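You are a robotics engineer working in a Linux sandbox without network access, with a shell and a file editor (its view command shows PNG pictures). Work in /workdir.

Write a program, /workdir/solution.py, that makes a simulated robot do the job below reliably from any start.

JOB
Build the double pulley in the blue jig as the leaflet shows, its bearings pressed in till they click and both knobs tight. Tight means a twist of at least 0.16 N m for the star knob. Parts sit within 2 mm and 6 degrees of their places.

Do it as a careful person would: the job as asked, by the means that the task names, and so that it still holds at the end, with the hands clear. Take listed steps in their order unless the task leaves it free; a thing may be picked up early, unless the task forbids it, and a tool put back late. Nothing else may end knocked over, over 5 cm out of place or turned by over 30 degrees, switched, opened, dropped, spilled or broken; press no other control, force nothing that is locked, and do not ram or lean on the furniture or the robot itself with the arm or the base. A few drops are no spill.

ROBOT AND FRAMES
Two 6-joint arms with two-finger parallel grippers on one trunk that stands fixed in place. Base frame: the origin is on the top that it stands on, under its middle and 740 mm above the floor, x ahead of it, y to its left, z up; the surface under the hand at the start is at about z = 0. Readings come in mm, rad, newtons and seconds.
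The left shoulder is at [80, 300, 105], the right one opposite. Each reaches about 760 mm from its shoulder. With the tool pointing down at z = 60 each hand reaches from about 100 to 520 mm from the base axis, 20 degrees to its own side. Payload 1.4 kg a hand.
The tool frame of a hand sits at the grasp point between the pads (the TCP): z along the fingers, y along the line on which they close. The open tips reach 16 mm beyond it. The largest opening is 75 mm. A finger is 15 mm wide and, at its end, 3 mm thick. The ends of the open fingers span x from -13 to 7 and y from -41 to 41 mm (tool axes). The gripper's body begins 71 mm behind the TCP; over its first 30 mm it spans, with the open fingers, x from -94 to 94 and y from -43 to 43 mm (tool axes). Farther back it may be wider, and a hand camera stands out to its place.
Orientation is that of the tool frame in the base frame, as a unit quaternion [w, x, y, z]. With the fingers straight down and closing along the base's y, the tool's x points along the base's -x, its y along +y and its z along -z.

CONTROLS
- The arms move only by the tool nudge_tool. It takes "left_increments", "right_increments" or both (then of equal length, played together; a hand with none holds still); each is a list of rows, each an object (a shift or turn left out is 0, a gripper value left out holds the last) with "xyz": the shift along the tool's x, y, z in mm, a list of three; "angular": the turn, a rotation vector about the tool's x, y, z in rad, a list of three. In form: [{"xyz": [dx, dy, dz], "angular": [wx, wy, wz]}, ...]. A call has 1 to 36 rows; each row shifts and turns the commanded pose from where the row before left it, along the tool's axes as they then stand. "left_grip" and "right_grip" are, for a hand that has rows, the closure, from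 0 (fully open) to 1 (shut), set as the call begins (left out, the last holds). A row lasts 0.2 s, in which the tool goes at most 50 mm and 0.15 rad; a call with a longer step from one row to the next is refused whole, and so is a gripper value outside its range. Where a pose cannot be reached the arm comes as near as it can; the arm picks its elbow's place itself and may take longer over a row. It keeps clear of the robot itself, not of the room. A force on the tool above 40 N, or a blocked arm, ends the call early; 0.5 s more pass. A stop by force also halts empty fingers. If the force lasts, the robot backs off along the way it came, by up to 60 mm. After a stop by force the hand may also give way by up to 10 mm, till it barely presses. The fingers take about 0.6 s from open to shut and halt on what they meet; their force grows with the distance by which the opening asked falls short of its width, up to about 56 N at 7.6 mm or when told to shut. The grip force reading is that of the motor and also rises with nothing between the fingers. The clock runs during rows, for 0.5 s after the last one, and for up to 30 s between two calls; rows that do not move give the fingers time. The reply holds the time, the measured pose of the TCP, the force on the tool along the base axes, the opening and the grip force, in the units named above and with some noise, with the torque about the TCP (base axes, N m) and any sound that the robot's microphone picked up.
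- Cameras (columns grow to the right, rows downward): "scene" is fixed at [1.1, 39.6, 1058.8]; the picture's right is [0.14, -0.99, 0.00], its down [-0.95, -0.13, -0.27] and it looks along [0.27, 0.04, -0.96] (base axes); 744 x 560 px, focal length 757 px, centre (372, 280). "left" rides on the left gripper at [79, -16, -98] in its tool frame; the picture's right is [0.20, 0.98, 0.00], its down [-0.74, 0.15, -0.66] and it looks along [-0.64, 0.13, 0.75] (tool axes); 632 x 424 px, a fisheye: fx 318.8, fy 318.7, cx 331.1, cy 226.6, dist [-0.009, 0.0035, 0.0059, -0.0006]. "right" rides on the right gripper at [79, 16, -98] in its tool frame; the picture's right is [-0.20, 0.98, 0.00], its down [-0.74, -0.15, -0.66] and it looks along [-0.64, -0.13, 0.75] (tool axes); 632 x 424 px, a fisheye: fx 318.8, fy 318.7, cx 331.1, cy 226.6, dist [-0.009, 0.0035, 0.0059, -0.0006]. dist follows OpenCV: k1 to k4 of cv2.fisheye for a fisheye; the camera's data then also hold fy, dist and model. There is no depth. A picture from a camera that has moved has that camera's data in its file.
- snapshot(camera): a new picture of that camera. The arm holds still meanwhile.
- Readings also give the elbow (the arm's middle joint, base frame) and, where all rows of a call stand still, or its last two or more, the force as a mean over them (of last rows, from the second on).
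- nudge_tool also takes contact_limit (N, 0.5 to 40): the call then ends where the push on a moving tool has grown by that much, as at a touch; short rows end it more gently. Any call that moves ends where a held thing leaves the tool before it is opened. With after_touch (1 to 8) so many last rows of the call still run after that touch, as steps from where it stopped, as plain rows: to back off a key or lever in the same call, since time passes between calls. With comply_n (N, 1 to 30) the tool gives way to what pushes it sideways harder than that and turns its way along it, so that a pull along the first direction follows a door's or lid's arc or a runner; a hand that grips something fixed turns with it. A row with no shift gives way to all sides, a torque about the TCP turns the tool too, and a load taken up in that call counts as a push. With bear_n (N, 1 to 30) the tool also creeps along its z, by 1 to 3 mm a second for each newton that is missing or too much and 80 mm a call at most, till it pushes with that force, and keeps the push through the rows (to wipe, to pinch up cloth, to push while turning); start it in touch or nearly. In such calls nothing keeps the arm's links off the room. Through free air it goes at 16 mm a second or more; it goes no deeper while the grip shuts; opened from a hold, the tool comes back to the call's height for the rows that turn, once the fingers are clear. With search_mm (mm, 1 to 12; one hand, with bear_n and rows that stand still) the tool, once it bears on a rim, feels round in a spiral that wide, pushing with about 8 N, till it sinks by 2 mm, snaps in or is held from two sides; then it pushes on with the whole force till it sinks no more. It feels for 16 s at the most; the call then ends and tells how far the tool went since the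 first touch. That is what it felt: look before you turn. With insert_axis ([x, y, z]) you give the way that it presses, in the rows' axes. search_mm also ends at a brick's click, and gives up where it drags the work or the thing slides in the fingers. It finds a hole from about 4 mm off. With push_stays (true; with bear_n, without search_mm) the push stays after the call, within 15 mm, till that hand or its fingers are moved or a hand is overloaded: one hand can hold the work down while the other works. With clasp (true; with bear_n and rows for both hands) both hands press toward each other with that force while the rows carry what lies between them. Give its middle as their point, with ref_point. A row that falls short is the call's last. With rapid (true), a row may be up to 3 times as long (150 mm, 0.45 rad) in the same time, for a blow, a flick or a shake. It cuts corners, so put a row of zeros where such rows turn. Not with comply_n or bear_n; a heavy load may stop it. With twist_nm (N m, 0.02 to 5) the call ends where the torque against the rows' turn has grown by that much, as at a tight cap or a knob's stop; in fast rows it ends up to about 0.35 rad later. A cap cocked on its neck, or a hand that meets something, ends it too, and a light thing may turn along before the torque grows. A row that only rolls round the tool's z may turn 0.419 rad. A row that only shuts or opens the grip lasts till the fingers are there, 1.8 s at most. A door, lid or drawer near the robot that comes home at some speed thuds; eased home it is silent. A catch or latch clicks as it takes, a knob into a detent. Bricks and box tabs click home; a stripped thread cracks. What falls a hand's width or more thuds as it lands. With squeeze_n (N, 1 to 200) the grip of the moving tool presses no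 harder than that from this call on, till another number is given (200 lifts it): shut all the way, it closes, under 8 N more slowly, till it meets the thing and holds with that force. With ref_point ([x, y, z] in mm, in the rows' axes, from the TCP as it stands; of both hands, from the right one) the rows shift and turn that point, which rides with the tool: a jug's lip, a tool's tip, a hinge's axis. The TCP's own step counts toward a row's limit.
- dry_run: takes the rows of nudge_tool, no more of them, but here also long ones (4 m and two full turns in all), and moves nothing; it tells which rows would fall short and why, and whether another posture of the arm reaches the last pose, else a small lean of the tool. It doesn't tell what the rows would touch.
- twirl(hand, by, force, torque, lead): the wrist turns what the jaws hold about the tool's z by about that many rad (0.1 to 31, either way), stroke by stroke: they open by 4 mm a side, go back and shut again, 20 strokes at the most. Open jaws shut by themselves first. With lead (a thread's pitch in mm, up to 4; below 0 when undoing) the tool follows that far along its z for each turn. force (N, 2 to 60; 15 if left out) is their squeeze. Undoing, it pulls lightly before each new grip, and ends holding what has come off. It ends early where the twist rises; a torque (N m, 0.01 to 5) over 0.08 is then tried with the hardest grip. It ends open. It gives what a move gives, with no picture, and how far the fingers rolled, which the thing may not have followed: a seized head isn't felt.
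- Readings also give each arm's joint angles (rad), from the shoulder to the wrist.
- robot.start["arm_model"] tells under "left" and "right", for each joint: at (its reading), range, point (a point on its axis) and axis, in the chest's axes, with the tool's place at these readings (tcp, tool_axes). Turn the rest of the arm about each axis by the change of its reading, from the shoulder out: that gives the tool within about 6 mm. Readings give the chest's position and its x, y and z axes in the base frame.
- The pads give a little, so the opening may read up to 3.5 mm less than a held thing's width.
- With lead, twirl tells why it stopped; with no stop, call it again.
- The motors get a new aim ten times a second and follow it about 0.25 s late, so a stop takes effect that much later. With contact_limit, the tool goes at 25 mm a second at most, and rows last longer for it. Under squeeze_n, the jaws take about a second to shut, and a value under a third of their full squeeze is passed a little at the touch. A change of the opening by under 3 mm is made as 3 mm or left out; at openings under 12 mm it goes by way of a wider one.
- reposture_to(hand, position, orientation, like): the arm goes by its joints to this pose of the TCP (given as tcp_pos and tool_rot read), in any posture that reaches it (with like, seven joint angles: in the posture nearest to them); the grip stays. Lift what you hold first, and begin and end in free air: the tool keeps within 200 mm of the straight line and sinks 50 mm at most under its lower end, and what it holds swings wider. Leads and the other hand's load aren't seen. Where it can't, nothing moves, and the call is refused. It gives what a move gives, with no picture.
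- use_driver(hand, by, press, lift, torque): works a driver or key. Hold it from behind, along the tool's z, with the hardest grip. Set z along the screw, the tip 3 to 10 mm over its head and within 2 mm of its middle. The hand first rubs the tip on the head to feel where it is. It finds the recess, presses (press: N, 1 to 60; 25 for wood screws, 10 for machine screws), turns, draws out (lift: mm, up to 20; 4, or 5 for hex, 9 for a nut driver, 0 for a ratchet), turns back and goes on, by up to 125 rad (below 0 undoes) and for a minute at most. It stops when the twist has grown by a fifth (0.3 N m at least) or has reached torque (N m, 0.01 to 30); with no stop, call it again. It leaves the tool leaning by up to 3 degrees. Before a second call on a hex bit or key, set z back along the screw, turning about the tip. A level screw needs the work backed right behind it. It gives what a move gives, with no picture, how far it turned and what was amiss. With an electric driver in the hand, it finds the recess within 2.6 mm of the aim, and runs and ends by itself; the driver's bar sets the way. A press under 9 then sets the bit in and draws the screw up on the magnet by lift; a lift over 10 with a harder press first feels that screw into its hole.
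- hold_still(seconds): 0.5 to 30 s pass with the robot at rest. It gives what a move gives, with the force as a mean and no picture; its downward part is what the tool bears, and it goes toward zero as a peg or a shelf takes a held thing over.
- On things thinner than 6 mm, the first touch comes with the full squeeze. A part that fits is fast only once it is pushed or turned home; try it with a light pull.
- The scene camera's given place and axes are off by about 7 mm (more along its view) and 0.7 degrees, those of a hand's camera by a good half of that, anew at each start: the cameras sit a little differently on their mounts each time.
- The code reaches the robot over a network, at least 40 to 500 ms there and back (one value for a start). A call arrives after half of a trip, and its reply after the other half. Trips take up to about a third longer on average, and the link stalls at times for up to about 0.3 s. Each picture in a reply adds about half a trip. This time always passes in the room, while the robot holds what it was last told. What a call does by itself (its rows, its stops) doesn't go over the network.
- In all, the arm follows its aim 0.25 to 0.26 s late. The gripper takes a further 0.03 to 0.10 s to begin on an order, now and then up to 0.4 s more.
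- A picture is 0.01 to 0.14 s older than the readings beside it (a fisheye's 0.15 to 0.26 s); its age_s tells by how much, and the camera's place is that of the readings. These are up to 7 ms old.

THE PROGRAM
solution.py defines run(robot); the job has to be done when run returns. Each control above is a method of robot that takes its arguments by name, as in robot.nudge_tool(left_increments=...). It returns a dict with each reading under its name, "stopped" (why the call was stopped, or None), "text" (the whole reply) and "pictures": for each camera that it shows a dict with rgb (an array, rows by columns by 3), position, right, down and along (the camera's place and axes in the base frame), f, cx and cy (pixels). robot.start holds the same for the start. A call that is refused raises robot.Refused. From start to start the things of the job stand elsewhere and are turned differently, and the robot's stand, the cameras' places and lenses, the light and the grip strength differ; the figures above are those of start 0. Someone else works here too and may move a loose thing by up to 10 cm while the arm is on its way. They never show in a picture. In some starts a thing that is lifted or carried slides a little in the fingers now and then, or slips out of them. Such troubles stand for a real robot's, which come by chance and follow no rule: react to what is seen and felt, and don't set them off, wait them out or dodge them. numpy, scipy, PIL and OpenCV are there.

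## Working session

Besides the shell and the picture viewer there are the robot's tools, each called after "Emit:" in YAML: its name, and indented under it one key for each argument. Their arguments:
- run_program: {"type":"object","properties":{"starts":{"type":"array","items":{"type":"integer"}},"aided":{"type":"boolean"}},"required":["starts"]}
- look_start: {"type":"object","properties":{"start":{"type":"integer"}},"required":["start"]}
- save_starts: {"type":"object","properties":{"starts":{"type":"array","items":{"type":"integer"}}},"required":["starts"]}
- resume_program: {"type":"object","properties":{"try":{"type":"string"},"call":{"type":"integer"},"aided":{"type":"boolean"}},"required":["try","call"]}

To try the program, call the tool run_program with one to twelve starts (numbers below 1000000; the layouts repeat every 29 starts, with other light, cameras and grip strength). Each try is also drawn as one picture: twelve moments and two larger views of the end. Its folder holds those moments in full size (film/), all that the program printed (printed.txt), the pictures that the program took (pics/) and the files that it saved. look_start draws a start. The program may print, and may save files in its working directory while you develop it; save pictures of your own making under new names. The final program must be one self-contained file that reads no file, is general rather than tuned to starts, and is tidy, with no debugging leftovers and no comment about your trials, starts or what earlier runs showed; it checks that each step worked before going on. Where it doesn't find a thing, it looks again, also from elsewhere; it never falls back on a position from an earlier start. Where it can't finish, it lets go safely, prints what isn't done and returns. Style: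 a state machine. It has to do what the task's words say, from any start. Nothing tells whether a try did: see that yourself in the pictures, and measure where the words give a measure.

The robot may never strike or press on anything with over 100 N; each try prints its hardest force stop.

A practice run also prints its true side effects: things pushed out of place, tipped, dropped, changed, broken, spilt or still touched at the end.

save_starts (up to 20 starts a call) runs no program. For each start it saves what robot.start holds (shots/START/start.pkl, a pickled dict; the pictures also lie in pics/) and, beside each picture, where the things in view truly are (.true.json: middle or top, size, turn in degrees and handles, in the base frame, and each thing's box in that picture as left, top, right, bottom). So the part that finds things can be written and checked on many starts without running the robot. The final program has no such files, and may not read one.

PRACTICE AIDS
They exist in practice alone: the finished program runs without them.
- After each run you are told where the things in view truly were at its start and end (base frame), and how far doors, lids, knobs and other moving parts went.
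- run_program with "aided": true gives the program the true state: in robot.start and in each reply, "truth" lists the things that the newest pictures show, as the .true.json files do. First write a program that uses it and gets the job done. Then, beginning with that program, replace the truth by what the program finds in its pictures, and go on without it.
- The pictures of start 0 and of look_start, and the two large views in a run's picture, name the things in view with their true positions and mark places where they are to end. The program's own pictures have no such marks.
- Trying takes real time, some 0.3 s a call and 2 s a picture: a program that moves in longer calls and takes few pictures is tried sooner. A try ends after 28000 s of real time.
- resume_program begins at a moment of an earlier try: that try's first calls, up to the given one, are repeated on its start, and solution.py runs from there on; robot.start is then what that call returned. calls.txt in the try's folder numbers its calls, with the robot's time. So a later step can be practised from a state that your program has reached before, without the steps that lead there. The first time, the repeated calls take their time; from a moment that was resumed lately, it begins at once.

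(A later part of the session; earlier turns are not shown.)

```bash
cd /workdir && cat src/75_hands.py src/60_survey.py
```

```text
# ----------------------------------------------------------------------------
# Taking parts up, putting them on, and pressing.
# ----------------------------------------------------------------------------

class Hands(Planner):
    def come_down(self, arm, target):
        """From above to a pose a little over the work."""
        lifts = np.linspace(max(arm.hand[2, 3] - target[2, 3], 0), 0, 5)[1:]
        arm.glide([arm.model.joints(self.passable(arm, shifted(target, lifts[:, None] * UP)))])

    def look_at(self, picture, thing, reaches, level_spread, least_share):
        """Sets a loose part's pose by a picture; False if it isn't there."""
        fit = thing.kind.settle(picture, thing.pose, reaches, level_spread)
        tag(fit=fit.local, kind=thing.kind.name, cam=picture.pose)
        note('look_at', thing.kind.name, fit.share, fit.pose[:3, 3] - thing.pose[:3, 3])
        if fit.share >= least_share:
            thing.pose = fit.pose
        return fit.share >= least_share

    def look_in_hand(self, arm, picture, spread):
        """Sets the held part's pose by a picture. It is expected within spread, but may have slid along the pads."""
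        kind, hand = arm.load.kind, arm.hand
        part = hand @ arm.load.pose
        axes = np.stack([np.cross(hand[:3, 1], part[:3, 2]), hand[:3, 1], part[:3, 2]], 1)
        pivot = pose(apply(part, kind.touch_level * UP), Rotation.from_matrix(axes).as_matrix())
        fit = kind.fit(picture, part, spread, (10, 5, 2, 2), pivot)
        slides = [pose()] + [pivot @ small_pose([0, 0, -drop, 0, tilt, 0]) @ inverse(pivot)
                             for drop, tilt in zip(*mesh((3, 8), (-0.2, 0, 0.2))) if fit.merit < 0.3]
        slid = max((kind.fit(picture, slide @ part, np.maximum(spread, (5, 0, 5, 0, 0.25, 0.15)), (14, 8, 4, 2, 2), slide @ pivot)
                    for slide in slides), key=lambda fit: fit.merit)
        note('in hand', fit.share, fit.merit, fit.x[:3], np.degrees(fit.x[3:]), '|', slid.merit, slid.x[:3], np.degrees(slid.x[3:]), arm.opening, truths(kind.name, near=apply(hand, TIP_POINT)))
        if slid.merit > max(1.25 * fit.merit + 0.08, 0.45):
            note('SLID')
            fit = slid
        tag(fit=fit.local, kind=kind.name, hand=hand, cam=picture.pose, opening=arm.opening)
        if fit.share > 0.3:
            arm.load.pose = inverse(hand) @ fit.pose

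    def see_jig(self, picture):
        """The jig's pose as a picture from close by has it; once on, the upper plate counts as a part of it."""
        jig, cover = self.room.jig, Outline()
        for plate in [thing.pose for thing in self.room.built if thing.kind is PLATE][1:]:
            cover.include(PLATE.outline(apply(inverse(plate), picture.pose[:3, 3])), inverse(jig) @ plate)
        fit = fit_jig(picture, jig, 2.0, 0.006, (8, 4), False, cover)
        tag(jig=fit.local)
        note('jig', fit.sides, fit.good.sum(), fit.x[:3], np.degrees(fit.x[3:]))
        return fit.pose

    def take(self, arm, thing, grip):
        """Grips a part that the open hand hovers over and has just looked at."""
        kind, target = thing.kind, thing.pose @ grip
        arm.move(shifted(target, 16 * UP), 1.5)
        feel = kind.tip_level + 4.5 if kind not in KINDS and kind.tip_level <= 1 else 0.0
        if not arm.sink(shifted(target, -feel * UP), 3.2 if feel else 5.5):
            arm.move(target, 1.6, 1.0, tries=2)
        elif arm.miss(target)[2] < 4 + feel:
            arm.ease()
        else:
            raise Setback('the fingers met something over the ' + kind.name)
        note('grasp off', arm.miss(target), truths(kind.name, near=thing.pose[:3, 3]))
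        arm.set_jaws(0)
        note('gripped', arm.opening)
        if not -3.5 < arm.opening - kind.width < 2.0:
            trouble = 'the grip on the %s is %.0f mm wide' % (kind.name, arm.opening)
            arm.set_jaws(kind.gape)
            thing.belief = min(thing.belief, 0.8)
            raise Setback(trouble)
        self.room.lift(thing)
        held = inverse(arm.hand) @ thing.pose
        arm.load, thing.pose = thing, pose(held[:3, 3] * [1, 0, 1], grip[:3, :3].T if kind.tilt else held[:3, :3])
        if not kind.tilt:
            thing.kind = kind.part
            spread = (2.5, 0.5, 1.0, 0.01, 0.01, 0.1) if kind in KINDS else (2.5, 0.5, 2.5, 0.05, 0.1, 0.1)
            self.look_in_hand(arm, arm.look(), spread)

    def drag(self, thing):
        """Slides a part over the table, clear of its neighbours, with the fingertips pressing on it."""
        arm, hand, shift = self.way_out(thing)
        self.go_over(arm, self.above(arm, hand), self.DRAG_OPENING)
        self.come_down(arm, shifted(hand, 14 * UP))
        arm.move(shifted(hand, 12 * UP))
        if arm.sink(shifted(hand, -(hand[2, 3] - TIP + 3) * UP)):
            for _ in range(int(norm(shift) / 5)):
                arm.push(shifted(arm.aimed, 5 * shift / norm(shift) + np.clip(arm.lag() - 3.5, -3, 3) * UP))
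                note('drag', arm.miss(hand), arm.lag(), arm.force, truths(thing.kind.name, near=thing.pose[:3, 3]))
                if arm.stopped or norm(arm.miss(arm.aimed)[:2]) > 15:
                    break
            thing.pose, thing.quality = shifted(thing.pose, arm.miss(hand) * [1, 1, 0] - thing.pose[2, 3] * UP), 0.0
        self.let_go(arm)

    def let_go(self, arm):
        """Opens the fingers a little and draws the hand back up."""
        arm.load = None
        arm.ease()
        arm.set_jaws(min(arm.opening + 12, FULL_OPENING))
        self.rise(arm)

    def bring_over(self, arm, seat, turn):
        """Carries the held part to just over its seat and looks; returns the jig's pose as seen from there."""
        over = self.room.jig @ seat.pose(seat.catches[0] + 8) @ turned(turn) @ inverse(arm.load.pose)
        self.go_over(arm, self.above(arm, shifted(over, 5 * UP), max(seat.kind.tip_level, 0)))
        self.come_down(arm, over)
        picture = arm.look()
        self.look_in_hand(arm, picture, (0.5, 0.3, 1.5, 0.005, 0.02, 0.02))
        return self.see_jig(picture)

    def bring_down(self, arm, hand):
        """Carries the held part to a pose of the hand in which it meets the table."""
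        lowest = apply(hand, self.points(arm))[:, 2].min()
        self.go_over(arm, self.above(arm, hand, max(apply(hand, TIP_POINT)[2] - lowest, 0)))
        self.come_down(arm, shifted(hand, 12 * UP))
        arm.sink(shifted(hand, -6 * UP))

    def set_down(self, arm, seat):
        """Lays the held part on the table, where it can be taken in a better grip."""
        spot = self.free_spot(arm, seat)
        self.bring_down(arm, spot @ inverse(arm.load.pose))
        self.room.lay(arm.load, spot)
        self.let_go(arm)

    def see_on_axle(self, arm, seat):
        """The part's pose from its seat, if the hand's camera shows it on its axle; else None, and what lies about is noted."""
        picture, kind = arm.look(), seat.kind
        part = self.see_jig(picture) @ seat.pose(seat.level)
        turns, turn_spread = (np.arange(3) * kind.period / 3, 0.5) if kind is KNOB else ([0.0], 0.05)
        fit = max((kind.fit(picture, shifted(part, lift * UP) @ turned(turn), (0.6, 0.6, 5, 0, 0, turn_spread), (6, 3, 2))
                   for turn in turns for lift in (0, 7)), key=lambda fit: fit.merit)
        tag(fit=fit.local, kind=kind.name, cam=picture.pose)
        note('SEATED?', seat.name, fit.share, fit.pose[:3, 3] - part[:3, 3], truths(kind.name, near=part[:3, 3]))
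        if fit.share > (0.5 if kind is BOLT else 0.3) and fit.pose[2, 3] > part[2, 3] - 4:
            return inverse(part) @ fit.pose
        self.room.add_parts(picture, self.room.jig[:3, 3], 140)

    def finds_seated(self, seat):
        """Looks from up to three sides whether a part is in its seat."""
        sides = []
        return any(self.see_on_axle(self.face_seat(seat, FULL_OPENING, sides)[0], seat) is not None for _ in range(3))

    def face_seat(self, seat, opening, avoid):
        """Brings a hand over a seat, upright; its turn is unlike those to avoid, and is added to them.

        Returns the arm, and the hand's pose in the jig's frame with the fingertips on the seated part."""
        hands = self.room.jig @ seat.pose(seat.level + seat.kind.press_level + TIP) @ pose(rot=tool_rot(YAWS))
        heights = self.room.heights(open_axles=seat.axles)
        costs = np.array([self.strain(arm, hands, 35, heights, opening) + 0.05 * turn_between(hands, arm.hand)
                          + 0.3 * (arm.side in self.parked) + norm(hands[0, :2, 3] - shoulder(arm.side)[:2]) / 200
                          for arm in self.arms]) + sum(np.cos(YAWS - yaw) ** 2 for yaw in avoid)
        index, choice = np.unravel_index(costs.argmin(), costs.shape)
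        avoid.append(YAWS[choice])
        self.go_over(self.arms[index], self.above(self.arms[index], hands[choice]), opening)
        return self.arms[index], inverse(self.room.jig) @ hands[choice]

    def press(self, seat, force, avoid):
        """Presses a part down with the fingertips at both sides of its bolt, up to a force or a click.

        Returns the arm that did it, and how far above its seat the part was felt."""
        arm, local = self.face_seat(seat, seat.kind.press_opening, avoid)
        clear = (BOLT_TOP + 5 - seat.level - seat.kind.press_level) * UP
        self.come_down(arm, shifted(self.room.jig @ local, clear + 2 * UP))
        hand = self.see_jig(arm.look()) @ local
        arm.move(shifted(hand, clear), 1.0)
        if not arm.sink(shifted(hand, 9 * UP), 6.0):
            arm.move(shifted(hand, 8 * UP), 0.9, tries=3)
        unloaded, clicks = arm.force[2], arm.clicks
        for _ in range(18):
            arm.push(shifted(hand, (arm.aimed[2, 3] - hand[2, 3] - 3.5) * UP))
            note('press', arm.miss(hand), arm.lag(), arm.force - [0, 0, unloaded])
            if arm.stopped or arm.clicks > clicks or (arm.force[2] - unloaded > force and arm.lag() > 2.4):
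                break
        felt = arm.miss(hand)[2] + 0.1 * arm.lag()
        arm.ease(3.0)
        self.rise(arm)
        return arm, felt


class Fitter:
    """A hand that slides the part it holds down into its seat."""

    TRIALS = ((0, 0), (1.7, 0), (-1.7, 0), (0, 1.7), (0, -1.7), (2, 2), (-2, -2), (2, -2), (-2, 2), (3.4, 0), (-3.4, 0),
              (0, 3.4), (0, -3.4))

    def __init__(self, hands, arm, seat):
        """Brings the part over its seat, with the turn that suits the hand best."""
        self.hands, self.arm, self.seat = hands, arm, seat
        grips = turned(seat.turns) @ inverse(arm.load.pose)
        costs = hands.seat_strain(arm, seat, grips) + 0.05 * turn_between(hands.room.jig @ seat.pose(0) @ grips, arm.hand)
        if not np.isfinite(costs.min()):
            raise Setback('the %s hand does not reach the seat in this grip' % arm.side)
        turn = seat.turns[costs.argmin()]
        self.axle = hands.bring_over(arm, seat, turn) @ seat.pose(0) @ turned(turn)
        self.offset = np.zeros(3)

    def hand_at(self, level):
        return shifted(self.axle @ pose(level * UP) @ inverse(self.arm.load.pose), self.offset)

    def level(self):
        return self.arm.miss(self.hand_at(0))[2]

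    def get_past(self, catch):
        """Lowers the part past a level at which it can catch, trying round about; False if it won't go."""
        arm, middle = self.arm, self.offset
        if self.level() > catch + 12 and arm.sink(self.hand_at(catch + 5), 6.0):
            return False
        for trial in self.TRIALS:
            self.offset = middle + arm.hand[:3, :2] @ trial * [1, 1, 0]
            arm.push(self.hand_at(catch + 3.5))
            arm.move(self.hand_at(catch + 3.5), 0.8, 1.5, tries=5)
            aligned = arm.miss(self.hand_at(catch + 3.5))  # dev
            align_note(arm, self.seat, self.axle @ inverse(self.seat.pose(0)), catch + 3.5, aligned + self.offset)
            arm.sink(self.hand_at(catch - 8.5))
            note('peck', trial, aligned, self.level() - catch, arm.lag(), truths(self.seat.kind.name, near=apply(arm.hand, TIP_POINT)))
            if self.level() < catch - 4.2:
                return True
            arm.push(self.hand_at(catch + 4.5))
            self.hands.look_in_hand(arm, arm.look(), (0.5, 0.3, 1.0, 0.005, 0.05, 0.02))
        self.offset = middle
        return False

    def lower(self):
        """Lowers the part along its bolt as far as it will go."""
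        seat = self.seat
        if all(self.get_past(catch) for catch in seat.catches[1:]):
            stop = WHEEL_TOP - BEARING.tip_level if seat.kind is BEARING else seat.level
            if self.level() < stop + 8 or not self.arm.sink(self.hand_at(stop + 4), 6.0):
                self.arm.sink(self.hand_at(stop - 1))
            note('down', self.level() - stop, self.arm.lag(), self.arm.force)


# ----------------------------------------------------------------------------
# The workplace: both arms, their ways through the room, and looking round.
# ----------------------------------------------------------------------------

TRAVEL_HEIGHT = 88.0


class Workplace:
    def __init__(self, robot):
        self.robot, self.room = robot, Room(Picture(robot.start['pictures']['scene']))
        self.arms = [Arm(robot, side) for side in SIDES]
        self.parked = set()
        self.clear_views = {}

    def other(self, arm):
        return self.arms[1 - self.arms.index(arm)]

    @staticmethod
    def points(arm):
        """Points on a hand and on what it holds."""
        points = hand_points(arm.opening)
        return points if arm.load is None else np.vstack([points, apply(arm.load.pose, arm.load.kind.underside())])

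    def crowding(self, arm, hands, heights, opening=None):
        """For poses of a hand, as it is or empty with this opening: 0 if they are well clear, over 6 if they would touch."""
        points, opening = (self.points(arm), arm.opening) if opening is None else (hand_points(opening), opening)
        joints = arm.model.joints(hands)
        wrist = apply(hands @ pose(DOWN @ -LINKS[5], DOWN @ spin(2, -np.nan_to_num(joints[..., 5]))), WRIST_POINTS)
        points = np.concatenate([apply(hands, points), wrist], -2)
        return self.room.crowding(heights, points) + arm.tightness(joints, opening) + 8 * ramp(-wrist[..., 2].min(-1), -32, -12)

    @staticmethod
    def passable(arm, hands):
        """Poses on the way up or down, leaning as the joints need it and shifted as the robot's own body needs it."""
        hands = arm.within_reach(hands)
        shifts = np.vstack([ring(radius, 0.0, 12) for radius in (0, 8, 16, 30, 45, 65)])[11:]
        choices = shifted(hands[..., None, :, :], shifts)
        joints, height = arm.model.joints(choices), apply(hands, TIP_POINT[None])[..., 2]
        cost = (np.maximum(20 - arm.model.gap(joints, arm.opening), 0) + 0.2 * norm(shifts)
                + 100 * (joint_room(joints) < 0.03) + 100 * (norm(shifts) > np.maximum(height - 30, 0)))
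        return shifted(hands, shifts[cost.argmin(-1)])

    @staticmethod
    def ways(arm, end):
        """Ways to joint angles, the plainest first: direct, raised, drawn in to the shoulder, or swung clear of the post."""
        def drawn_in(joints, radius):
            return np.concatenate([joints[:1], arm.model.joints(arm.tucked(0.0, 0.0, radius))[1:5], joints[5:]])

        start, middle = arm.joints, (arm.joints + end) / 2
        raised = arm.model.joints(arm.within_reach(shifted(arm.model.hand(middle), 45 * UP)))
        first, last = (np.append(np.clip(joints[0], -1, 1), joints[1:]) for joints in (start, end))
        return [[end], [raised, end], [drawn_in(middle, 230), end], [drawn_in(start, 230), drawn_in(end, 230), end],
                [first, last, end], [drawn_in(start, 160), drawn_in(end, 160), end],
                [first, drawn_in(first, 160), drawn_in(end, 160), end], [drawn_in(start, 160), drawn_in(last, 160), last, end]]

    def way_cost(self, arm, way, heights, opening):
        """How near a way comes to things and for how long; what its ends cannot avoid counts less."""
        if joint_room(np.array(way)).min() < -0.02:
            return np.inf
        corners, other = np.vstack([arm.joints] + way), self.other(arm)
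        joints = np.vstack([np.linspace(a, b, 24) for a, b in zip(corners, corners[1:])])
        hands = arm.model.hand(joints)
        lowest = apply(hands, self.points(arm))[..., 2].min(-1)
        dip = max(0.0, min(lowest[0], lowest[-1], 70.0) - 6 - lowest.min())
        crowding = self.crowding(arm, hands, heights, opening) + arm.model.nearness(joints, other.model.balls(other.joints))
        at_ends = np.maximum(np.minimum.accumulate(crowding), np.minimum.accumulate(crowding[::-1])[::-1])
        stretch = crowding[1:] @ norm(np.diff(hands[:, :3, 3], axis=0))
        return (crowding.max() + (crowding - at_ends).max()) / 2 + stretch / 500 + 0.05 * dip

    def fly(self, arm, target, opening=None):
        """Takes a hand to a high pose by the clearest of several ways."""
        self.parked.discard(arm.side)
        end, heights = arm.model.joints(target), self.room.heights()
        if joint_room(end) < -0.02:
            raise Setback('out of the %s arm\'s reach' % arm.side)
        ways = self.ways(arm, end)
        costs = [self.way_cost(arm, way, heights, opening) + 0.08 * rank for rank, way in enumerate(ways)]
        note('fly', arm.side, np.array(costs))
        if opening is not None and arm.tightness(end, FULL_OPENING):
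            arm.set_jaws(opening)
        arm.glide([ways[k] for k in np.argsort(costs) if costs[k] < min(costs) + 3], opening)

    def above(self, arm, hand, overhang=0.0):
        """The pose at travelling height over a pose of the hand."""
        tips = apply(hand, TIP_POINT[None])[..., 0, 2]
        return self.passable(arm, shifted(hand, np.maximum(TRAVEL_HEIGHT + overhang - tips, 0)[..., None] * UP))

    def rise(self, arm):
        """Lifts a hand straight up to travelling height, leaning and swerving only where it must."""
        hand = arm.hand
        lowest = apply(hand, self.points(arm))[:, 2].min()
        if lowest < TRAVEL_HEIGHT - 12:
            shares = np.linspace(0, 1, 8)[1:, None]
            hands = self.passable(arm, shifted(hand, shares * (TRAVEL_HEIGHT - 5 - lowest) * UP))
            swerves = arm.model.joints(shifted(hands, shares * ring(40, 0.0, 8)[:, None]))
            swerves = sorted(swerves[joint_room(swerves).min(-1) > 0], key=lambda way: arm.tightness(way, arm.opening).sum())
            arm.glide([arm.model.joints(hands), *swerves])

    def rests(self, arm, heights):
        """Poses in which a hand can wait, and what each costs."""
        swing, roll, radius = mesh(np.arange(0.0, 1.7, 0.15), (0.0, 0.7), (190, 215, 330, 420))
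        hands = arm.within_reach(arm.tucked(swing, roll, radius))
        return hands, self.crowding(arm, hands, heights) + 0.3 * np.abs(swing - 0.3) + 0.1 * roll + np.abs(radius - 215) / 700

    def park(self, arm, busy=None):
        """Rests a hand clear of the room, and of the joint angles at which the other arm will be busy."""
        other = self.other(arm)

        def nearness(joints):
            return other.model.nearness(other.joints if busy is None else busy, arm.model.balls(joints)).max()

        if arm.side in self.parked and nearness(arm.joints) == 0:
            return
        hands, costs = self.rests(arm, self.room.heights())
        costs += [2 * nearness(joints) for joints in arm.model.joints(hands)]
        if arm.side not in self.parked or 2 * nearness(arm.joints) > costs.min():
            self.rise(arm)
            self.fly(arm, hands[costs.argmin()])
            self.parked.add(arm.side)

    def go_over(self, arm, target, opening=None):
        """Gets the other hand out of the way and takes this one up and over to a high pose."""
        self.rise(arm)
        ends = arm.model.joints(shifted(target, -np.linspace(0, TRAVEL_HEIGHT, 3)[:, None] * UP))
        busy = np.vstack([np.linspace(arm.joints, ends[0], 6), ends, arm.joints])
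        self.park(self.other(arm), busy[np.isfinite(busy).all(1)])
        self.fly(arm, target, opening)

    def hindrance(self, arm, hands, heights):
        """For poses of a hand: how near the other arm is at the least, wherever it waits."""
        other, joints = self.other(arm), arm.model.joints(hands)
        rests, costs = self.rests(other, heights)
        rests = rests[costs < costs.min() + 1]
        farthest = {(rests[:, :2, 3] @ (ahead, aside * SIDES[other.side])).argmax()
                    for ahead, aside in ((1, 0.1), (0, 1), (-1, 0.1))}
        return np.min([arm.model.nearness(joints, other.model.balls(other.model.joints(rests[k]))) for k in farthest], 0)

    def shows(self, arm, hands, points):
        """For poses of the open hand, which points its camera would show."""
        picture, view = self.clear_views[arm.side]
        local = apply(inverse(hands @ arm.model.mount), points)
        return picture.sample(view, picture.project_local(local)) > 0.9

    def free(self, arm, hands):
        """Those of the poses that the open hand reaches with room to spare."""
        hands, heights = hands[arm.room(hands) > 0.06], self.room.heights()
        return hands[self.crowding(arm, hands, heights, FULL_OPENING) + self.hindrance(arm, hands, heights) < 0.09]

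    def sight_jig(self, arm, picture, known):
        """Learns the arm's errors from the jig, if the picture shows all its sides."""
        fit = fit_jig(picture, self.room.jig, 8, 0.04, (20, 12, 7, 4)) if known else None
        if fit is None or fit.sides.min() < 6 or fit.sides.sum() < 55:
            fit = find_jig(picture)
        if fit is not None:
            if self.room.jig is None:
                yaw = wrap(yaw_of(fit.pose), np.pi)
                self.room.jig = flat_pose(*fit.pose[:2, 3], yaw)
            corners = np.roll(JIG_CORNERS, 2 * (fit.pose[:2, 0] @ self.room.jig[:2, 0] < 0), 0)
            arm.model.learn(picture, apply(self.room.jig, JIG_CORNERS), apply(fit.local, corners))

    def toward_jig(self, arm, pictures):
        """A new high pose that will show all of what seems to be the jig in these pictures, or None."""
        _, jig = max((guess for picture in pictures for guess in guess_jig(picture)), key=itemgetter(0), default=(0, None))
        if jig is None:
            return None
        ahead, aside = jig[:2, 3] - shoulder(arm.side)[:2]
        swings = SIDES[arm.side] * np.arctan2(aside, ahead) + np.arange(-0.4, 0.41, 0.1)
        hands = self.free(arm, arm.within_reach(arm.tucked(*mesh(swings, np.arange(-1.6, 1.7, 0.2), (230, 290, 340)))))
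        shown = self.shows(arm, hands, apply(jig, np.vstack([JIG_RIM + shift for shift in ring(40, 0.0, 6)]))).mean(-1)
        unlike = norm(arm.model.joints(hands)[:, None] - [picture.joints for picture in pictures]).min(-1)
        return hands[(shown + 0.5 * np.minimum(unlike, 0.6)).argmax()] if len(hands) else None

    def first_look(self, arm):
        """Looks round from near the shoulder, till the fingers and the jig are found."""
        pictures = []
        for count, (swing, roll) in enumerate(((0.1, 0), (-0.5, 0), (-0.95, -0.2), (-0.75, -0.8), (-0.2, -0.5),
                                               (-1.2, 0.3), (-0.7, 0.5), (-1.1, -0.7)), 1):
            view = self.toward_jig(arm, pictures) if count in (4, 5, 7) else None
            self.go_over(arm, arm.within_reach(arm.tucked(swing, roll)) if view is None else view, FULL_OPENING)
            pictures.append(arm.look())
            if count == 3:
                arm.find_fingers(pictures)
                view = arm.place_picture(pictures[0]).open_view()
                self.clear_views[arm.side] = pictures[0], cv2.erode(view, np.ones((21, 21)), borderValue=0)
            for picture in pictures if count == 3 else pictures[3:][-1:]:
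                self.sight_jig(arm, arm.place_picture(picture), False)
            if len(arm.model.sights) >= 2 or (arm.model.sights and count >= 5):
                return [arm.place_picture(picture) for picture in pictures]
        raise Setback('the %s hand does not see the jig' % arm.side)

    def learn_arm(self, arm):
        """Looks at the jig in postures as unlike as possible."""
        yaw, pitch, height, back, aside = mesh(np.arange(-2.6, 2.7, 0.2), (-0.15, 0.05, 0.25, 0.45), (100, 130, 160),
                                               (-40, -10, 20, 50, 90, 140), (-40, 0, 40))
        offsets = np.stack([-back - 170 * np.tan(pitch), aside, height], -1)
        hands = self.free(arm, pose(self.room.jig[:3, 3] + (spin(2, yaw) @ offsets[..., None])[..., 0], tool_rot(yaw, pitch)))
        shown = self.shows(arm, hands, apply(self.room.jig, JIG_RIM)).reshape(-1, 4, 6).sum(-1)
        hands = hands[(shown.min(1) >= 3) & (shown.sum(1) >= 20)]

        def traits(joints):
            return np.concatenate([joints * [2, 2, 2, 2, 3, 1], gravity_torques(arm.side, joints)[..., 3:5] * 1.5], -1)

        choices, taken, pictures = traits(arm.model.joints(hands)), [sight[0] for sight in arm.model.sights], []
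        picks = []
        for _ in range(min(6, len(hands))):
            picks.append(norm(choices[:, None] - traits(np.array(taken))).min(1).argmax())
            taken.append(arm.model.joints(hands[picks[-1]]))
        for pick in sorted(picks, key=lambda pick: choices[pick, 5] * SIDES[arm.side]):
            self.go_over(arm, arm.within_reach(hands[pick]))
            pictures.append(arm.look())
            self.sight_jig(arm, pictures[-1], True)
        note('learnt', arm.side, len(hands), arm.model.misfit, np.degrees(arm.model.terms[:12]), arm.model.terms[12:18])
        if len(arm.model.sights) < 4:
            raise Setback('the %s hand saw too little of the jig' % arm.side)
        return pictures

    def survey(self):
        """Finds the jig and the leaflet, learns both arms' errors, and notes the parts seen on the way."""
        seen = []
        for arm in self.arms:
            pictures = self.first_look(arm)
            for picture in pictures:
                plan = self.room.add_ground(picture)
            self.room.find_leaflet(plan)
            seen += [(arm, picture) for picture in pictures + self.learn_arm(arm)]
            self.room.shoulders[arm.side] = shoulder(arm.side)[:2] + arm.model.terms[12:14]
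        across = self.room.shoulders['left'] - self.room.shoulders['right']
        for arm in self.arms:
            arm.model.base_yaw = np.arctan2(-across[0], across[1])
        self.room.forget_ground()
        for arm, picture in seen:
            plan = self.room.add_ground(arm.place_picture(picture))
        self.room.find_leaflet(plan)
        note('jig', self.room.jig[:2, 3], yaw_of(self.room.jig), 'leaflet', self.room.leaflet[:2, 3], yaw_of(self.room.leaflet))
        for _, picture in seen:
            self.room.add_parts(picture)

    def search(self, kinds):
        """Takes one more picture: where parts of these kinds may be, or where the table is least searched."""
        room, best = self.room, (0.0, None, None)
        cells = np.dstack([room.cells, 10 + 0 * room.seen])[::5, ::5].reshape(-1, 3)
        reach = np.min([norm(cells[:, :2] - place) for place in room.shoulders.values()], 0)
        worth = (0.25 ** room.searched * (room.seen < 0.5) + 0.25 ** room.searched * (room.seen >= 0.5)
                 * cv2.dilate(room.bare / (room.seen + 0.01), np.ones((9, 9))))[::5, ::5].ravel()
        worth *= (reach > 90) * ramp(-reach, -850, -450) * (cells[:, 0] > 0) * ~room.on_leaflet(cells)
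        hints = room.hints(Picture(self.robot.snapshot(camera='scene')['pictures']['scene']), kinds)
        worth *= 1 + 20 * np.any([norm(cells[:, :2] - hint) < 40 for hint in hints], 0)
        cells, worth = cells[worth > 1e-4 * worth.max()], worth[worth > 1e-4 * worth.max()]
        for arm in self.arms:
            swing, roll, radius = mesh(np.arange(-1.6, 1.3, 0.2), np.arange(-1.8, 1.9, 0.6), (190, 250, 310, 370, 430, 500, 560))
            hands = self.free(arm, arm.within_reach(arm.tucked(swing, roll, radius)))
            hands = hands[hands[:, 1, 3] * SIDES[arm.side] > -60]
            eyes = (hands @ arm.model.mount)[:, None, :3, 3]
            close = norm(cells[:, :2] - eyes[..., :2]) < np.minimum(250, 1.15 * eyes[..., 2])
            gains = (self.shows(arm, hands, cells) * close) @ worth * (0.6 if arm.side in self.parked else 1.0)
            if len(gains) and gains.max() > best[0]:
                best = gains.max(), arm, hands[gains.argmax()]
        _, arm, hand = best
        if arm is None:
            raise Setback('nowhere left to look')
        self.go_over(arm, hand, FULL_OPENING)
        picture = arm.look()
        room.add_ground(picture)
        room.drop_ghosts(picture)
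        room.add_parts(picture)
```

```bash
cd /workdir && cat src/35_parts.py; sed -n 1,30p src/30_jig.py
```

```text
# ----------------------------------------------------------------------------
# The parts. A part's frame lies in the middle of its underside, z up.
# ----------------------------------------------------------------------------

class Kind:
    """A kind of part: its measures, how it shows on a map of the table, and its edges."""

    name = ''
    radius = height = 0.0
    rests_at = off_centre = 0.0
    core_radius = 12.0
    period = None
    least_score = 0.25
    least_share = 0.55
    press_opening = press_level = 0.0
    grip_turn = 6
    material, pieces, rims = '', (), ()
    tilt = 0.0

    @property
    def part(self):
        return self

    def score(self, plan):
        """For each cell, how much the map looks like this part standing there."""
        raise NotImplementedError

    def outline(self, eye):
        """The part's edges as seen from a point in its frame."""
        raise NotImplementedError

    def any_outline(self, eye):
        """The edges that show from any side: those of the part's pieces, and the rims on the face toward the eye."""
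        outline = silhouette(self.pieces, eye)
        for radius, level, *sides in self.rims:
            if (eye[2] - level) * np.sign(level - 1) > 0.45 * norm(eye):
                shaded = sides[1:] == ['darker', True]
                outline.circle(radius, level, *sides, keep=averted(eye, 0.3) if shaded else None, count=60 if shaded else 24)
        return outline

    def underside(self):
        return ring(self.radius, 0.0, 8)

    def core(self):
        """Points along the part's axis."""
        return np.linspace(0, self.height, 7)[:, None] * UP

    def guesses(self, plan, most=4):
        return [(score, flat_pose(*place, 0.0, self.rests_at))
                for score, place, _ in plan.peaks(self.score(plan), self.least_score, 1.5 * self.radius, most)]

    def fit(self, picture, part, spread, reaches, pivot=None):
        """The part in a picture, if it may be off its pose by spread: shifts and turns in the pivot's axes."""
        pivot, spread = part if pivot is None else pivot, np.array(spread, float)
        before, after = inverse(picture.pose) @ pivot, inverse(pivot) @ part
        free = np.eye(6)[(spread > 0) & ((np.arange(6) < 5) | (self.period is not None))]
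        outline = self.outline(inverse(before @ after)[:3, 3])
        return Fit(picture, outline, lambda x: before @ small_pose(x @ free) @ after, free @ spread, reaches, 1.5)

    def settle(self, picture, guess, reaches, level_spread=0.5):
        """The best fit of a part that lies about at a guessed pose, whichever way it is turned."""
        turns = np.arange(-1, 2) * self.period / 3 if self.period is not None and self.period < np.pi else [0.0]
        fits = [self.fit(picture, guess @ flat_pose(0, 0, turn), (5, 5, level_spread, 0, 0, 0.5), reaches) for turn in turns]
        return max(fits, key=lambda fit: fit.merit)

    def grip(self, yaw, pitch):
        """The hand's poses in the part's frame when it grips the part."""
        rot, slope, rise = tool_rot(yaw, pitch), np.abs(np.tan(pitch)) + 1e-6, self.touch_level - self.tip_level
        ahead = np.where(pitch >= 0, rise * slope - np.minimum(0.5 * rise * (slope + 1 / slope), PAD_HALF),
                         np.minimum(0.35 * rise / slope, PAD_HALF)) - self.off_centre
        lowest_corner = np.stack([ahead * np.cos(yaw), ahead * np.sin(yaw), self.tip_level + 0 * ahead], -1)
        return pose(lowest_corner - np.where(pitch >= 0, PAD_HALF, -PAD_HALF)[..., None] * rot[..., 0] - TIP * rot[..., 2], rot)


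def facing(eye, least):
    """Chooses the outward directions that point toward an eye by more than least."""
    return lambda out: out[:, :2] @ eye[:2] > least * norm(eye[:2])


def averted(eye, least):
    return facing(-eye, least)


class Bolt(Kind):
    name, radius, height, period = 'axle bolt', 10.0, 51.0, np.pi / 3
    tip_level, touch_level, width, gape = 17.0, 24.0, 10.0, 30.0
    least_score, least_share = 0.25, 0.6
    pieces = (rod(4.9, 6.2, 51, 16), 'any', 'lighter'), (rod(9.8, 0, 6.2, 6), 'any', 'lighter')
    material = 'steel glare'

    def score(self, plan):
        head = ramp(plan.ring('steel', 6.4, 5, 8.5), 0.15, 0.7) * plan.ring('table', 3, 14, 19, 0.6)
        return head * plan.ring('grey black', 45, 0, 4) * (1 - 0.7 * plan.ring('grey black', 47, 10.5, 13.5))

    def outline(self, eye):
        outline = Outline()
        for outward in HEX_FLATS:
            if outward @ eye > -0.85 * norm(eye[:2]) or norm(eye[:2]) < 0.05 * eye[2]:
                middle, along = 8.5 * outward + 6.2 * UP, 3.4 * np.cross(UP, outward)
                outline.line(middle - along, middle + along, outward, 'steel', 'other', 5)
        across = np.cross(UP, eye) / norm(eye[:2])
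        for outward in (across, -across):
            outline.line(4.9 * outward + 38 * UP, 4.9 * outward + 49 * UP, outward, 'grey black', 'other', 6)
        return outline.circle(4.4, 50.8, 'grey black', 'other', keep=averted(eye, 0.4), count=20)


class Plate(Kind):
    name, radius, height, rests_at, period = 'side plate', 67.0, 3.0, 16.0, 2 * np.pi
    tip_level, touch_level, width, gape = -2.0, 1.5, 55.6, 72.0
    least_score, press_opening, press_level, grip_turn = 0.5, 6.0, 3.0, 180
    pieces = (np.array([(x, y, z) for x in (-66, 66) for y in (-27.8, 27.8) for z in (0, 3)]), 'paint', 'other'),
    material = 'paint'
    holes = np.array([[40.0, 0, 0], [-40.0, 0, 0]])
    shape = np.array([27.8, 67.8, 67.8, 14.0, 5.4])

    def any_outline(self, eye):
        return self.outline(eye)

    def underside(self):
        return np.array([(x, y, 0.0) for x in (-66, -33, 0, 33, 66) for y in (-26, 26)])

    def guesses(self, plan, most=3):
        coarse = Plan(plan.picture, plan.cells[0, 0], plan.cells[-1, -1], 5.0)
        yaws = np.radians(np.arange(-180, 0, 7.5))
        scores = coarse.slabs('paint', 19, (64, 27), 12, yaws)
        return [(score, flat_pose(*place, yaws[scores[(slice(None), *index)].argmax()] + turn, self.rests_at))
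                for score, place, index in coarse.peaks(scores.max(0), self.least_score, 55, most) for turn in (0, np.pi)]

    def outline(self, eye):
        half, nose, tail, corner, hole = self.shape
        edge = Outline().circle(half, 3, 'paint', 'other', keep=lambda out: out[:, 0] > 0, count=32, centre=(nose - half, 0))
        edge.line((-tail, corner - half + 2, 3), (-tail, half - corner - 2, 3), (-1, 0, 0), 'paint', 'other', 5)
        for sign in (-1, 1):
            edge.line((corner - tail, sign * half, 3), (nose - half, sign * half, 3), (0, sign, 0), 'paint', 'other', 16)
            edge.circle(corner, 3, 'paint', 'other', keep=lambda out: (out[:, 0] < 0) & (sign * out[:, 1] > 0),
                        count=24, centre=(corner - tail, sign * (half - corner)))
        edge.points[((eye - edge.points) * edge.outward).sum(1) > 0, 2] = 0
        for centre in self.holes:
            edge.circle(hole, 3, 'paint', 'other', True, facing(eye - centre, 0.0), 16, centre[:2])
        return edge


class Bush(Kind):
    name, radius, height = 'flanged bush', 13.0, 9.0
    tip_level, touch_level, width, gape = 4.8, 7.2, 15.0, 32.0
    press_opening, press_level = 19.0, 2.5
    pieces = (rod(12.9, 0, 2.4), 'brass glare', 'other'), (rod(7.5, 2.4, 8.7), 'brass glare', 'other')
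    material = 'brass glare'
    rims = (5.4, 0, 'brass glare', 'any', True), (5.4, 8.5, 'brass glare', 'any', True)

    def score(self, plan):
        flange = plan.ring('brass', 2, 8, 12) + 0.6 * plan.ring('glare', 2, 8, 12) * ramp(plan.ring('brass', 5, 0, 14), 0, 0.1)
        return flange * plan.ring('table', 0, 17, 22, 0.6)

    def outline(self, eye):
        if norm(eye) > 175:
            outline = Outline().circle(13, 0, 'brass glare', 'other', keep=facing(eye, 0))
            outline.circle(13, 2.5, 'brass glare', 'other', keep=lambda out: averted(eye, 0)(out) & ~averted(eye, 0.85)(out))
            return outline.circle(5.4, 8.5, 'brass glare', 'darker', True, count=16)
        sides, slant = ('brass glare black', 'table jig paint'), norm(eye[:2]) / eye[2]
        outline = Outline().circle(12.9, 0, 'brass glare', 'other', keep=facing(eye, 0.6))
        outline.circle(12.9, 1.3, *sides, keep=lambda out: facing(eye, -0.3)(out) & ~facing(eye, 0.6)(out))
        if slant > 0.9:
            outline.circle(12.9, 2.3, *sides, keep=lambda out: averted(eye, 0.3)(out) & ~averted(eye, 0.75)(out))
            return outline.circle(7.5, 8.5, *sides, keep=averted(eye, 0.6), count=40)
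        outline.circle(12.9, 2.3, *sides, keep=averted(eye, 0.3))
        sides = 'brass black', 'table jig paint white'
        return outline.circle(5.5, 8.3, *sides, True, facing(eye, 0.55), 24).circle(5.5, 0, *sides, True, averted(eye, 0.55), 24)


class Wheel(Kind):
    name, radius, height = 'pulley wheel', 29.0, 16.0
    tip_level, touch_level, width, gape = 1.2, 9.0, 58.0, 75.0
    least_score, press_opening, press_level = 0.45, 45.0, 16.0
    shape = np.array([29.1, 14.2, 28.9, 0.0])
    pieces = (rod(29, 0, 14.6), 'black', 'other'),
    material = 'black'
    rims = (7.8, 0, 'black', 'darker', True), (14.6, 16, 'black', 'darker', True)

    def score(self, plan):
        return plan.ring('black', 16, 17, 27) * plan.ring('table', 8, 37, 44, 0.6)

    def outline(self, eye):
        rim, top, lower_rim, bottom = self.shape
        outline = Outline().circle(rim, top, 'black', 'other', keep=averted(eye, 0.05), count=64)
        return outline.circle(lower_rim, bottom, 'black', 'other', keep=facing(eye, 0.15), count=64)


class Bearing(Kind):
    name, radius, height = 'ball bearing', 14.5, 10.0
    tip_level, touch_level, width, gape = 4.0, 7.5, 29.0, 45.0
    press_opening, press_level = 18.0, 10.0
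    shape = np.array([12.27, 7.95])
    pieces = (rod(14.5, 0, 10), 'any', 'any'),
    material = 'steel glare seal'
    rims = [(radius, level, 'seal', 'other', hole) for radius, hole in ((12.27, False), (7.95, True)) for level in (0, 10)]

    @staticmethod
    def seal_score(plan):
        return plan.ring('seal', 10, 8.5, 12) * (1 - plan.ring('seal', 10, 0, 6)) * (1 - plan.ring('seal wood', 10, 15, 19))

    def score(self, plan):
        return self.seal_score(plan) * ramp(plan.ring('table', 5, 21, 26, 0.6), 0.1, 0.6)

    def outline(self, eye):
        outline = Outline().circle(self.shape[0], 10, 'seal', 'other', count=40)
        return outline.circle(self.shape[1], 10, 'seal', 'other', True, count=28)


class Spacer(Kind):
    name, radius, height = 'spacer', 10.0, 8.0
    tip_level, touch_level, width, gape = 2.0, 5.5, 20.0, 36.0
    press_opening, press_level = 14.5, 8.0
    shape = np.array([10.0, 5.3])
    pieces = (rod(10, 0, 8), 'grey', 'any'),
    material = 'steel'
    rims = (5.3, 0, 'grey', 'any', True), (5.3, 8, 'grey', 'any', True)

    def score(self, plan):
        return plan.ring('white', 8, 6, 9.5) * (1 - 0.9 * plan.ring('white', 8, 0, 3.5)) * plan.ring('table', 4, 16, 21, 0.6)

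    def outline(self, eye):
        if norm(eye) > 175:
            outline = Outline().circle(self.shape[0], 8, 'white', 'darker', count=36)
            return outline.circle(self.shape[1], 8, 'white', 'darker', True, count=24)
        outline = Outline().circle(self.shape[0], 8, 'grey', 'any', keep=averted(eye, 0.2), count=40)
        outline.circle(self.shape[0], 0, 'grey', 'any', keep=facing(eye, 0.3), count=40)
        return outline.circle(self.shape[1], 8, 'grey', 'any', True, count=24)


class Washer(Kind):
    name, radius, height, rests_at = 'washer', 13.5, 2.5, 16.0
    tip_level, touch_level, width, gape = -2.3, 1.3, 27.0, 37.0
    press_opening, press_level = 18.0, 2.5
    shape = np.array([13.42, 5.5])
    pieces = (rod(13.42, 0, 2.5), 'grey glare', 'other'),
    material = 'steel glare'
    rims = (5.5, 2.5, 'grey glare', 'other', True),

    def score(self, plan):
        return (plan.ring('steel glare', 18.5, 7.5, 12.5) * plan.ring('wood table', 12, 18, 22, 0.6)
                * ramp(plan.ring('wood', 8, 16, 26), 0.05, 0.3))

    def outline(self, eye):
        steel = 'steel glare' if norm(eye) > 175 else 'grey glare'
        outline = Outline().circle(self.shape[0], 2.5, steel, 'other', count=40)
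        return outline.circle(self.shape[1], 2.5, steel, 'other', True, count=20)


class Knob(Kind):
    name, radius, height, period = 'star knob', 19.0, 21.0, 2 * np.pi / 5
    tip_level, touch_level, width, gape = 5.0, 15.0, 35.0, 52.0
    off_centre, core_radius, grip_turn = 2.5, 18.0, 36
    pieces = [(np.vstack([rod(3.8, 9, 19.5, 12) + 14.7 * out, rod(6, 8.5, 20.5, 12) + 8.5 * out]), 'black', 'other')
              for out in ring(1.0, 0.0, 5)]
    pieces.append((rod(10.5, 0, 8.5), 'brass glare', 'other'))
    material = 'black brass glare'
    rims = (10.5, 0, 'brass glare', 'other'), (6, 0, 'brass glare', 'other', True), (8.8, 20.5, 'brass glare', 'darker')
    shape = np.array([8.8, 6.0, 20.5, 18.4, 20.0, 8.0, 3.8])

    def score(self, plan):
        return (ramp(plan.ring('brass glare', 21, 5.5, 8.5), 0.05, 0.5) * plan.ring('black', 17, 10.5, 14)
                * plan.ring('table', 10, 26, 32, 0.6))

    def outline(self, eye):
        insert, hole, top, lobe, high, low, tip = self.shape
        outline = Outline().circle(insert, top, 'brass glare', 'darker', count=28)
        outline.circle(hole, top, 'brass glare', 'darker', True, count=16)
        for out in ring(1.0, 0.0, 5):
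            for keep, level in ((averted(eye, 0.1), high), (facing(eye, 0.1), low)):
                outline.circle(tip, level, 'black', 'other', keep=lambda normals: keep(normals) & (normals @ out > 0.4),
                               count=20, centre=(lobe - tip) * out[:2])
        return outline


class Fallen(Kind):
    """A part as it may lie after a fall, tipped about y. This frame lies on the table, under the point to grip it by.

    Let go with a tilt of no more than rights_within, the part falls onto a better side."""

    least_share = 0.6

    def __init__(self, part, tilt=0.0, middle=(0, 0, 0), width=0.0, rights_within=0.0):
        self.whole, self.name, self.tilt, self.rights_within = part, part.name, tilt, rights_within
        rot, corners = spin(1, tilt), np.vstack([piece[0] for piece in part.pieces])
        self.lie = pose((-(rot @ middle)[0], 0, -(corners @ rot[2]).min()), rot)
        self.corners = apply(self.lie, corners)
        self.radius, self.height = norm(self.corners[:, :2]).max(), self.corners[:, 2].max()
        self.period, self.grip_turn = (part.period, part.grip_turn) if tilt in (0, np.pi) else (2 * np.pi, 180)
        if tilt:
            self.touch_level = apply(self.lie, middle)[2]
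            self.tip_level, self.width, self.gape = max(self.touch_level - 6, 1.0), width, min(width + 22, 75.0)
        else:
            self.touch_level, self.tip_level, self.width, self.gape = part.touch_level, part.tip_level, part.width, part.gape
            self.off_centre = part.off_centre

    @property
    def part(self):
        return self.whole

    def underside(self):
        return self.corners[::len(self.corners) // 24 + 1] if self.tilt else self.part.underside()

    def core(self):
        return apply(self.lie, self.part.core())

    def guesses(self, plan, most=4):
        low, high = self.corners.min(0), self.corners.max(0)
        middle, half = (low + high) * [0.5, 0, 0], (high - low)[:2] * [0.43, 0.2 if self.part is BOLT else 0.4]
        yaws = np.radians(np.arange(0, 180, 15)) if self.grip_turn == 180 else np.zeros(1)
        scores = plan.slabs(self.part.material, 0.6 * self.height, half, 14, yaws)
        scores *= 0.4 + 0.6 * plan.ring(GROUND, 0, 0.8 * self.radius, self.radius + 16, 0.6) ** 2
        return [(score, flat_pose(*place, yaws[scores[(slice(None), *index)].argmax()] + turn) @ pose(-middle))
                for score, place, index in plan.peaks(scores.max(0), self.least_score, self.radius, most)
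                for turn in ((0, np.pi) if len(yaws) > 1 else (0,))]

    def outline(self, eye):
        return Outline().include(self.part.any_outline(apply(inverse(self.lie), eye)), self.lie)

    def edge(self, picture, part):
        """The outer edge, as a picture has it for a pose of this frame."""
        eye = apply(inverse(part @ self.lie), picture.pose[:3, 3])
        return Outline().include(silhouette(self.part.pieces, eye), self.lie)

    def settle(self, picture, guess, reaches, level_spread=0.5):
        """The part may also lie askew, or on top of something."""
        rough = super().settle(picture, guess, reaches, level_spread)
        flat = self.fit(picture, rough.pose, (3, 3, level_spread, 0, 0, 0.3), (4, 2))
        askew = flat
        for steps in (reaches, (3, 2)):
            askew = self.fit(picture, askew.pose, (14, 14, 14, 0.25, 0.25, 0.3), steps)
        edge = self.edge(picture, askew.pose)
        askew.merit -= 0.15 * picture.share('table', apply(askew.pose, edge.points + 3 * edge.outward)) - 0.03
        fit = askew if askew.merit > flat.merit and -3 < askew.pose[2, 3] < 55 and askew.pose[2, 2] > 0.8 else flat
        plain = self.stands_out(picture, askew.pose)
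        fit.share, fit.merit = plain * fit.share, plain * fit.merit
        return fit

    def stands_out(self, picture, part):
        """From 0 to 1: whether a picture has the part's own colours within its edge, and ground around it."""
        edge = self.edge(picture, part)
        around, within = (apply(part, edge.points + step * edge.outward) for step in (3, -2))
        return (ramp(picture.share(GROUND, around), 0.2, 0.55) * ramp(picture.share(self.part.material, within), 0.1, 0.3)
                * ramp(-picture.share('jig', within), -0.8, -0.45))


class FallenBearing(Fallen):
    """It is told by its seals."""

    def guesses(self, plan, most=4):
        if self.tilt:
            return super().guesses(plan, most)
        peaks = plan.peaks(BEARING.seal_score(plan), self.least_score, 20, most)
        return [(score, flat_pose(*place)) for score, place, _ in peaks]

    def outline(self, eye):
        return super().outline(eye) if self.tilt else BEARING.outline(eye)

    def stands_out(self, picture, part):
        level = BEARING.height * (apply(inverse(part @ self.lie), picture.pose[:3, 3])[2] > 0)
        seal, bore = (picture.share('seal', apply(part @ self.lie, ring(radius, level, 24))) for radius in (10.1, 5))
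        return ramp(seal - bore, 0.1, 0.3)


class LyingBolt(Fallen):
    least_score = 0.2

    def settle(self, picture, guess, reaches, level_spread=0.5):
        """What shows beside its shank tells how high it lies; a plate there may be on its rest or on the table."""
        fit, eye = self.place_by_areas(picture, guess, 9.0), picture.pose[:3, 3]
        beside = apply(fit.pose, np.column_stack(mesh(np.arange(-20, 13, 4), (-9, 9), 0)))
        ground, plate = JIG_TOP * min(2 * picture.share('jig wood', beside), 1), picture.share('paint', beside)
        sight = (eye - fit.pose[:3, 3]) / (eye[2] - fit.pose[2, 3])
        levels = {ground + plate * (PLATE.height + under) for under in (0, PLATE.rests_at)}
        fits = [self.place_by_areas(picture, shifted(fit.pose, (level - fit.pose[2, 3]) * sight), 4.5) for level in levels]
        return max(fits, key=lambda fit: fit.merit)

    def place_by_areas(self, picture, guess, reach):
        """Its flanks mirror the ground, so its bright ridge, its head and the ground around it are fitted, not edges."""
        colours, view, edge = Colours(picture.rgb(0.7)), picture.open_view(), self.edge(picture, guess)
        x, y, yaw = mesh(*[np.arange(-reach, reach + 0.1, 1.5)] * 2, np.arange(-0.25, 0.26, 0.05))
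        poses = guess @ pose(np.stack([x, y, 0 * x], -1), spin(2, yaw))

        def mean(image, points):
            pixels = picture.project(apply(poses, points))
            return picture.sample((image * view).astype(np.float32), pixels).sum(-1) / max(len(points), 1)

        around = Colours(picture.sample(picture.rgb(), picture.project(apply(guess, edge.points + 9 * edge.outward))))
        usual = {name: np.average(around.value, weights=around[name] + 1e-6) + 1e-3 for name in GROUND.split()}
        plain = np.max([colours[name] * ramp(colours.value / value, 0.72, 0.92) for name, value in usual.items()], 0)
        ridge = apply(self.lie, np.linspace(2, 49, 24)[:, None] * UP) + 3.5 * UP
        head = (edge.points - 1.5 * edge.outward)[apply(inverse(self.lie), edge.points)[:, 2] < 6.3]
        scores = (mean(colours[BOLT.material], ridge) * ramp(mean(colours[GROUND], edge.points + 4 * edge.outward), 0.5, 0.85)
                  * (0.3 + 0.7 * mean(1 - plain, head)) * (0.5 + 0.5 * mean(plain, edge.points + 2.5 * edge.outward)))
        best = poses[scores.argmax()]
        return SimpleNamespace(pose=best, local=inverse(picture.pose) @ best, share=1.2 * scores.max(), merit=0.6 * scores.max())


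GROUND = 'table wood jig paint'
BOLT, PLATE, BUSH, WHEEL, BEARING, SPACER, WASHER, KNOB = KINDS = (
    Bolt(), Plate(), Bush(), Wheel(), Bearing(), Spacer(), Washer(), Knob())
POSTURES = {
    BOLT: (BOLT, LyingBolt(BOLT, 1.65, (0, 0, 38), 10, 0.06)),
    PLATE: (Fallen(PLATE),),
    BUSH: (Fallen(BUSH), Fallen(BUSH, np.pi, (0, 0, 1), 26, 1.15), Fallen(BUSH, np.pi / 2, (0, 0, 1), 26, 0.6)),
    WHEEL: (Fallen(WHEEL), Fallen(WHEEL, np.pi, (0, 0, 6), 58, 1.15), Fallen(WHEEL, np.pi / 2, (0, 0, 8), 58, 0.6)),
    BEARING: (FallenBearing(BEARING), FallenBearing(BEARING, np.pi / 2, (0, 0, 5), 29, 0.6)),
    SPACER: (Fallen(SPACER), Fallen(SPACER, np.pi / 2, (0, 0, 4), 20, 0.6)),
    WASHER: (Fallen(WASHER),),
    KNOB: (Fallen(KNOB), Fallen(KNOB, np.pi, (0, 0, 12), 35, 1.6), Fallen(KNOB, 1.06, (-4.5, 0, 14), 35, 0.2),
           Fallen(KNOB, np.pi / 2, (-4.5, 0, 14), 35, 0.2), Fallen(KNOB, -np.pi / 2, (-4.5, 0, 14), 35, 0.2))}


def in_line(eye, core, other, within):
    """Whether an eye has the middle of one part's core in line with another's core."""
    sight = core.mean(0) - eye
    return norm(np.cross(other - eye, sight / norm(sight))).min() < within


def find_parts(picture, kinds, middle, reach):
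    """The parts that a picture shows within reach of a point: their kinds, scores and fits."""
    plan, fits, found = Plan(picture, middle[:2] - reach, middle[:2] + reach, 2.0), [], []
    for kind in kinds:
        reaches = (16, 8, 4, 2) if kind.part is PLATE else (5, 2) if kind in KINDS else (10, 5, 2)
        fits += [(kind, score, kind.settle(picture, guess, reaches)) for score, guess in kind.guesses(plan)]
    for kind, score, fit in sorted(fits, key=lambda entry: -entry[2].merit):
        eye, core = picture.pose[:3, 3], apply(fit.pose, kind.core())
        if fit.share >= kind.least_share and not any(
                in_line(eye, core, apply(known.pose, other.core()), max(14, kind.part.radius / 2))
                for other, _, known in found if other.part is kind.part):
            found.append((kind, score, fit))
    return found
# ----------------------------------------------------------------------------
# The jig. Its frame lies on the table under its middle, x away from the robot.
# ----------------------------------------------------------------------------

JIG_HALF = np.array([41.95, 100.0])
JIG_TOP = 8.1
COLLAR_TOP = 14.4
AXLES = np.array([[0.0, 40.0, 0.0], [0.0, -40.0, 0.0]])
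JIG_CORNERS = np.array([[x * JIG_HALF[0], y * JIG_HALF[1], JIG_TOP] for x, y in ((1, 1), (-1, 1), (-1, -1), (1, -1))])
JIG_RIM = np.vstack([np.linspace(a, b, 6) for a, b in zip(JIG_CORNERS, np.roll(JIG_CORNERS, 1, 0))])
HEX_FLATS = ring(1.0, 0.0, 6)


def jig_outline(eye, inner_edges, collars):
    """The jig's edges as seen from a point in its frame; the first 96 points are its silhouette, side by side."""
    outline, facing = Outline(), []
    for start, end in zip(JIG_CORNERS, np.roll(JIG_CORNERS, -1, 0)):
        along = (end - start) / norm(end - start)
        outward = np.cross(along, UP)
        slope = (eye - start) @ outward / eye[2]
        drop = JIG_TOP * UP * (slope > 0)
        outline.line(start + 4 * along - drop, end - 4 * along - drop, outward, 'jig', 'table', 24)
        if slope > 0.3 and inner_edges:
            facing.append((start + 4 * along - 0.1 * outward, end - 4 * along - 0.1 * outward, outward, 16))
    for axle in AXLES if collars else ():
        for outward in HEX_FLATS:
            middle, along = axle + 15.0 * outward + COLLAR_TOP * UP, 5 * np.cross(UP, outward)
            if (eye - middle) @ outward > 0.35 * eye[2]:
                facing.append((middle - along, middle + along, outward, 5))
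    for start, end, outward, count in facing:
```

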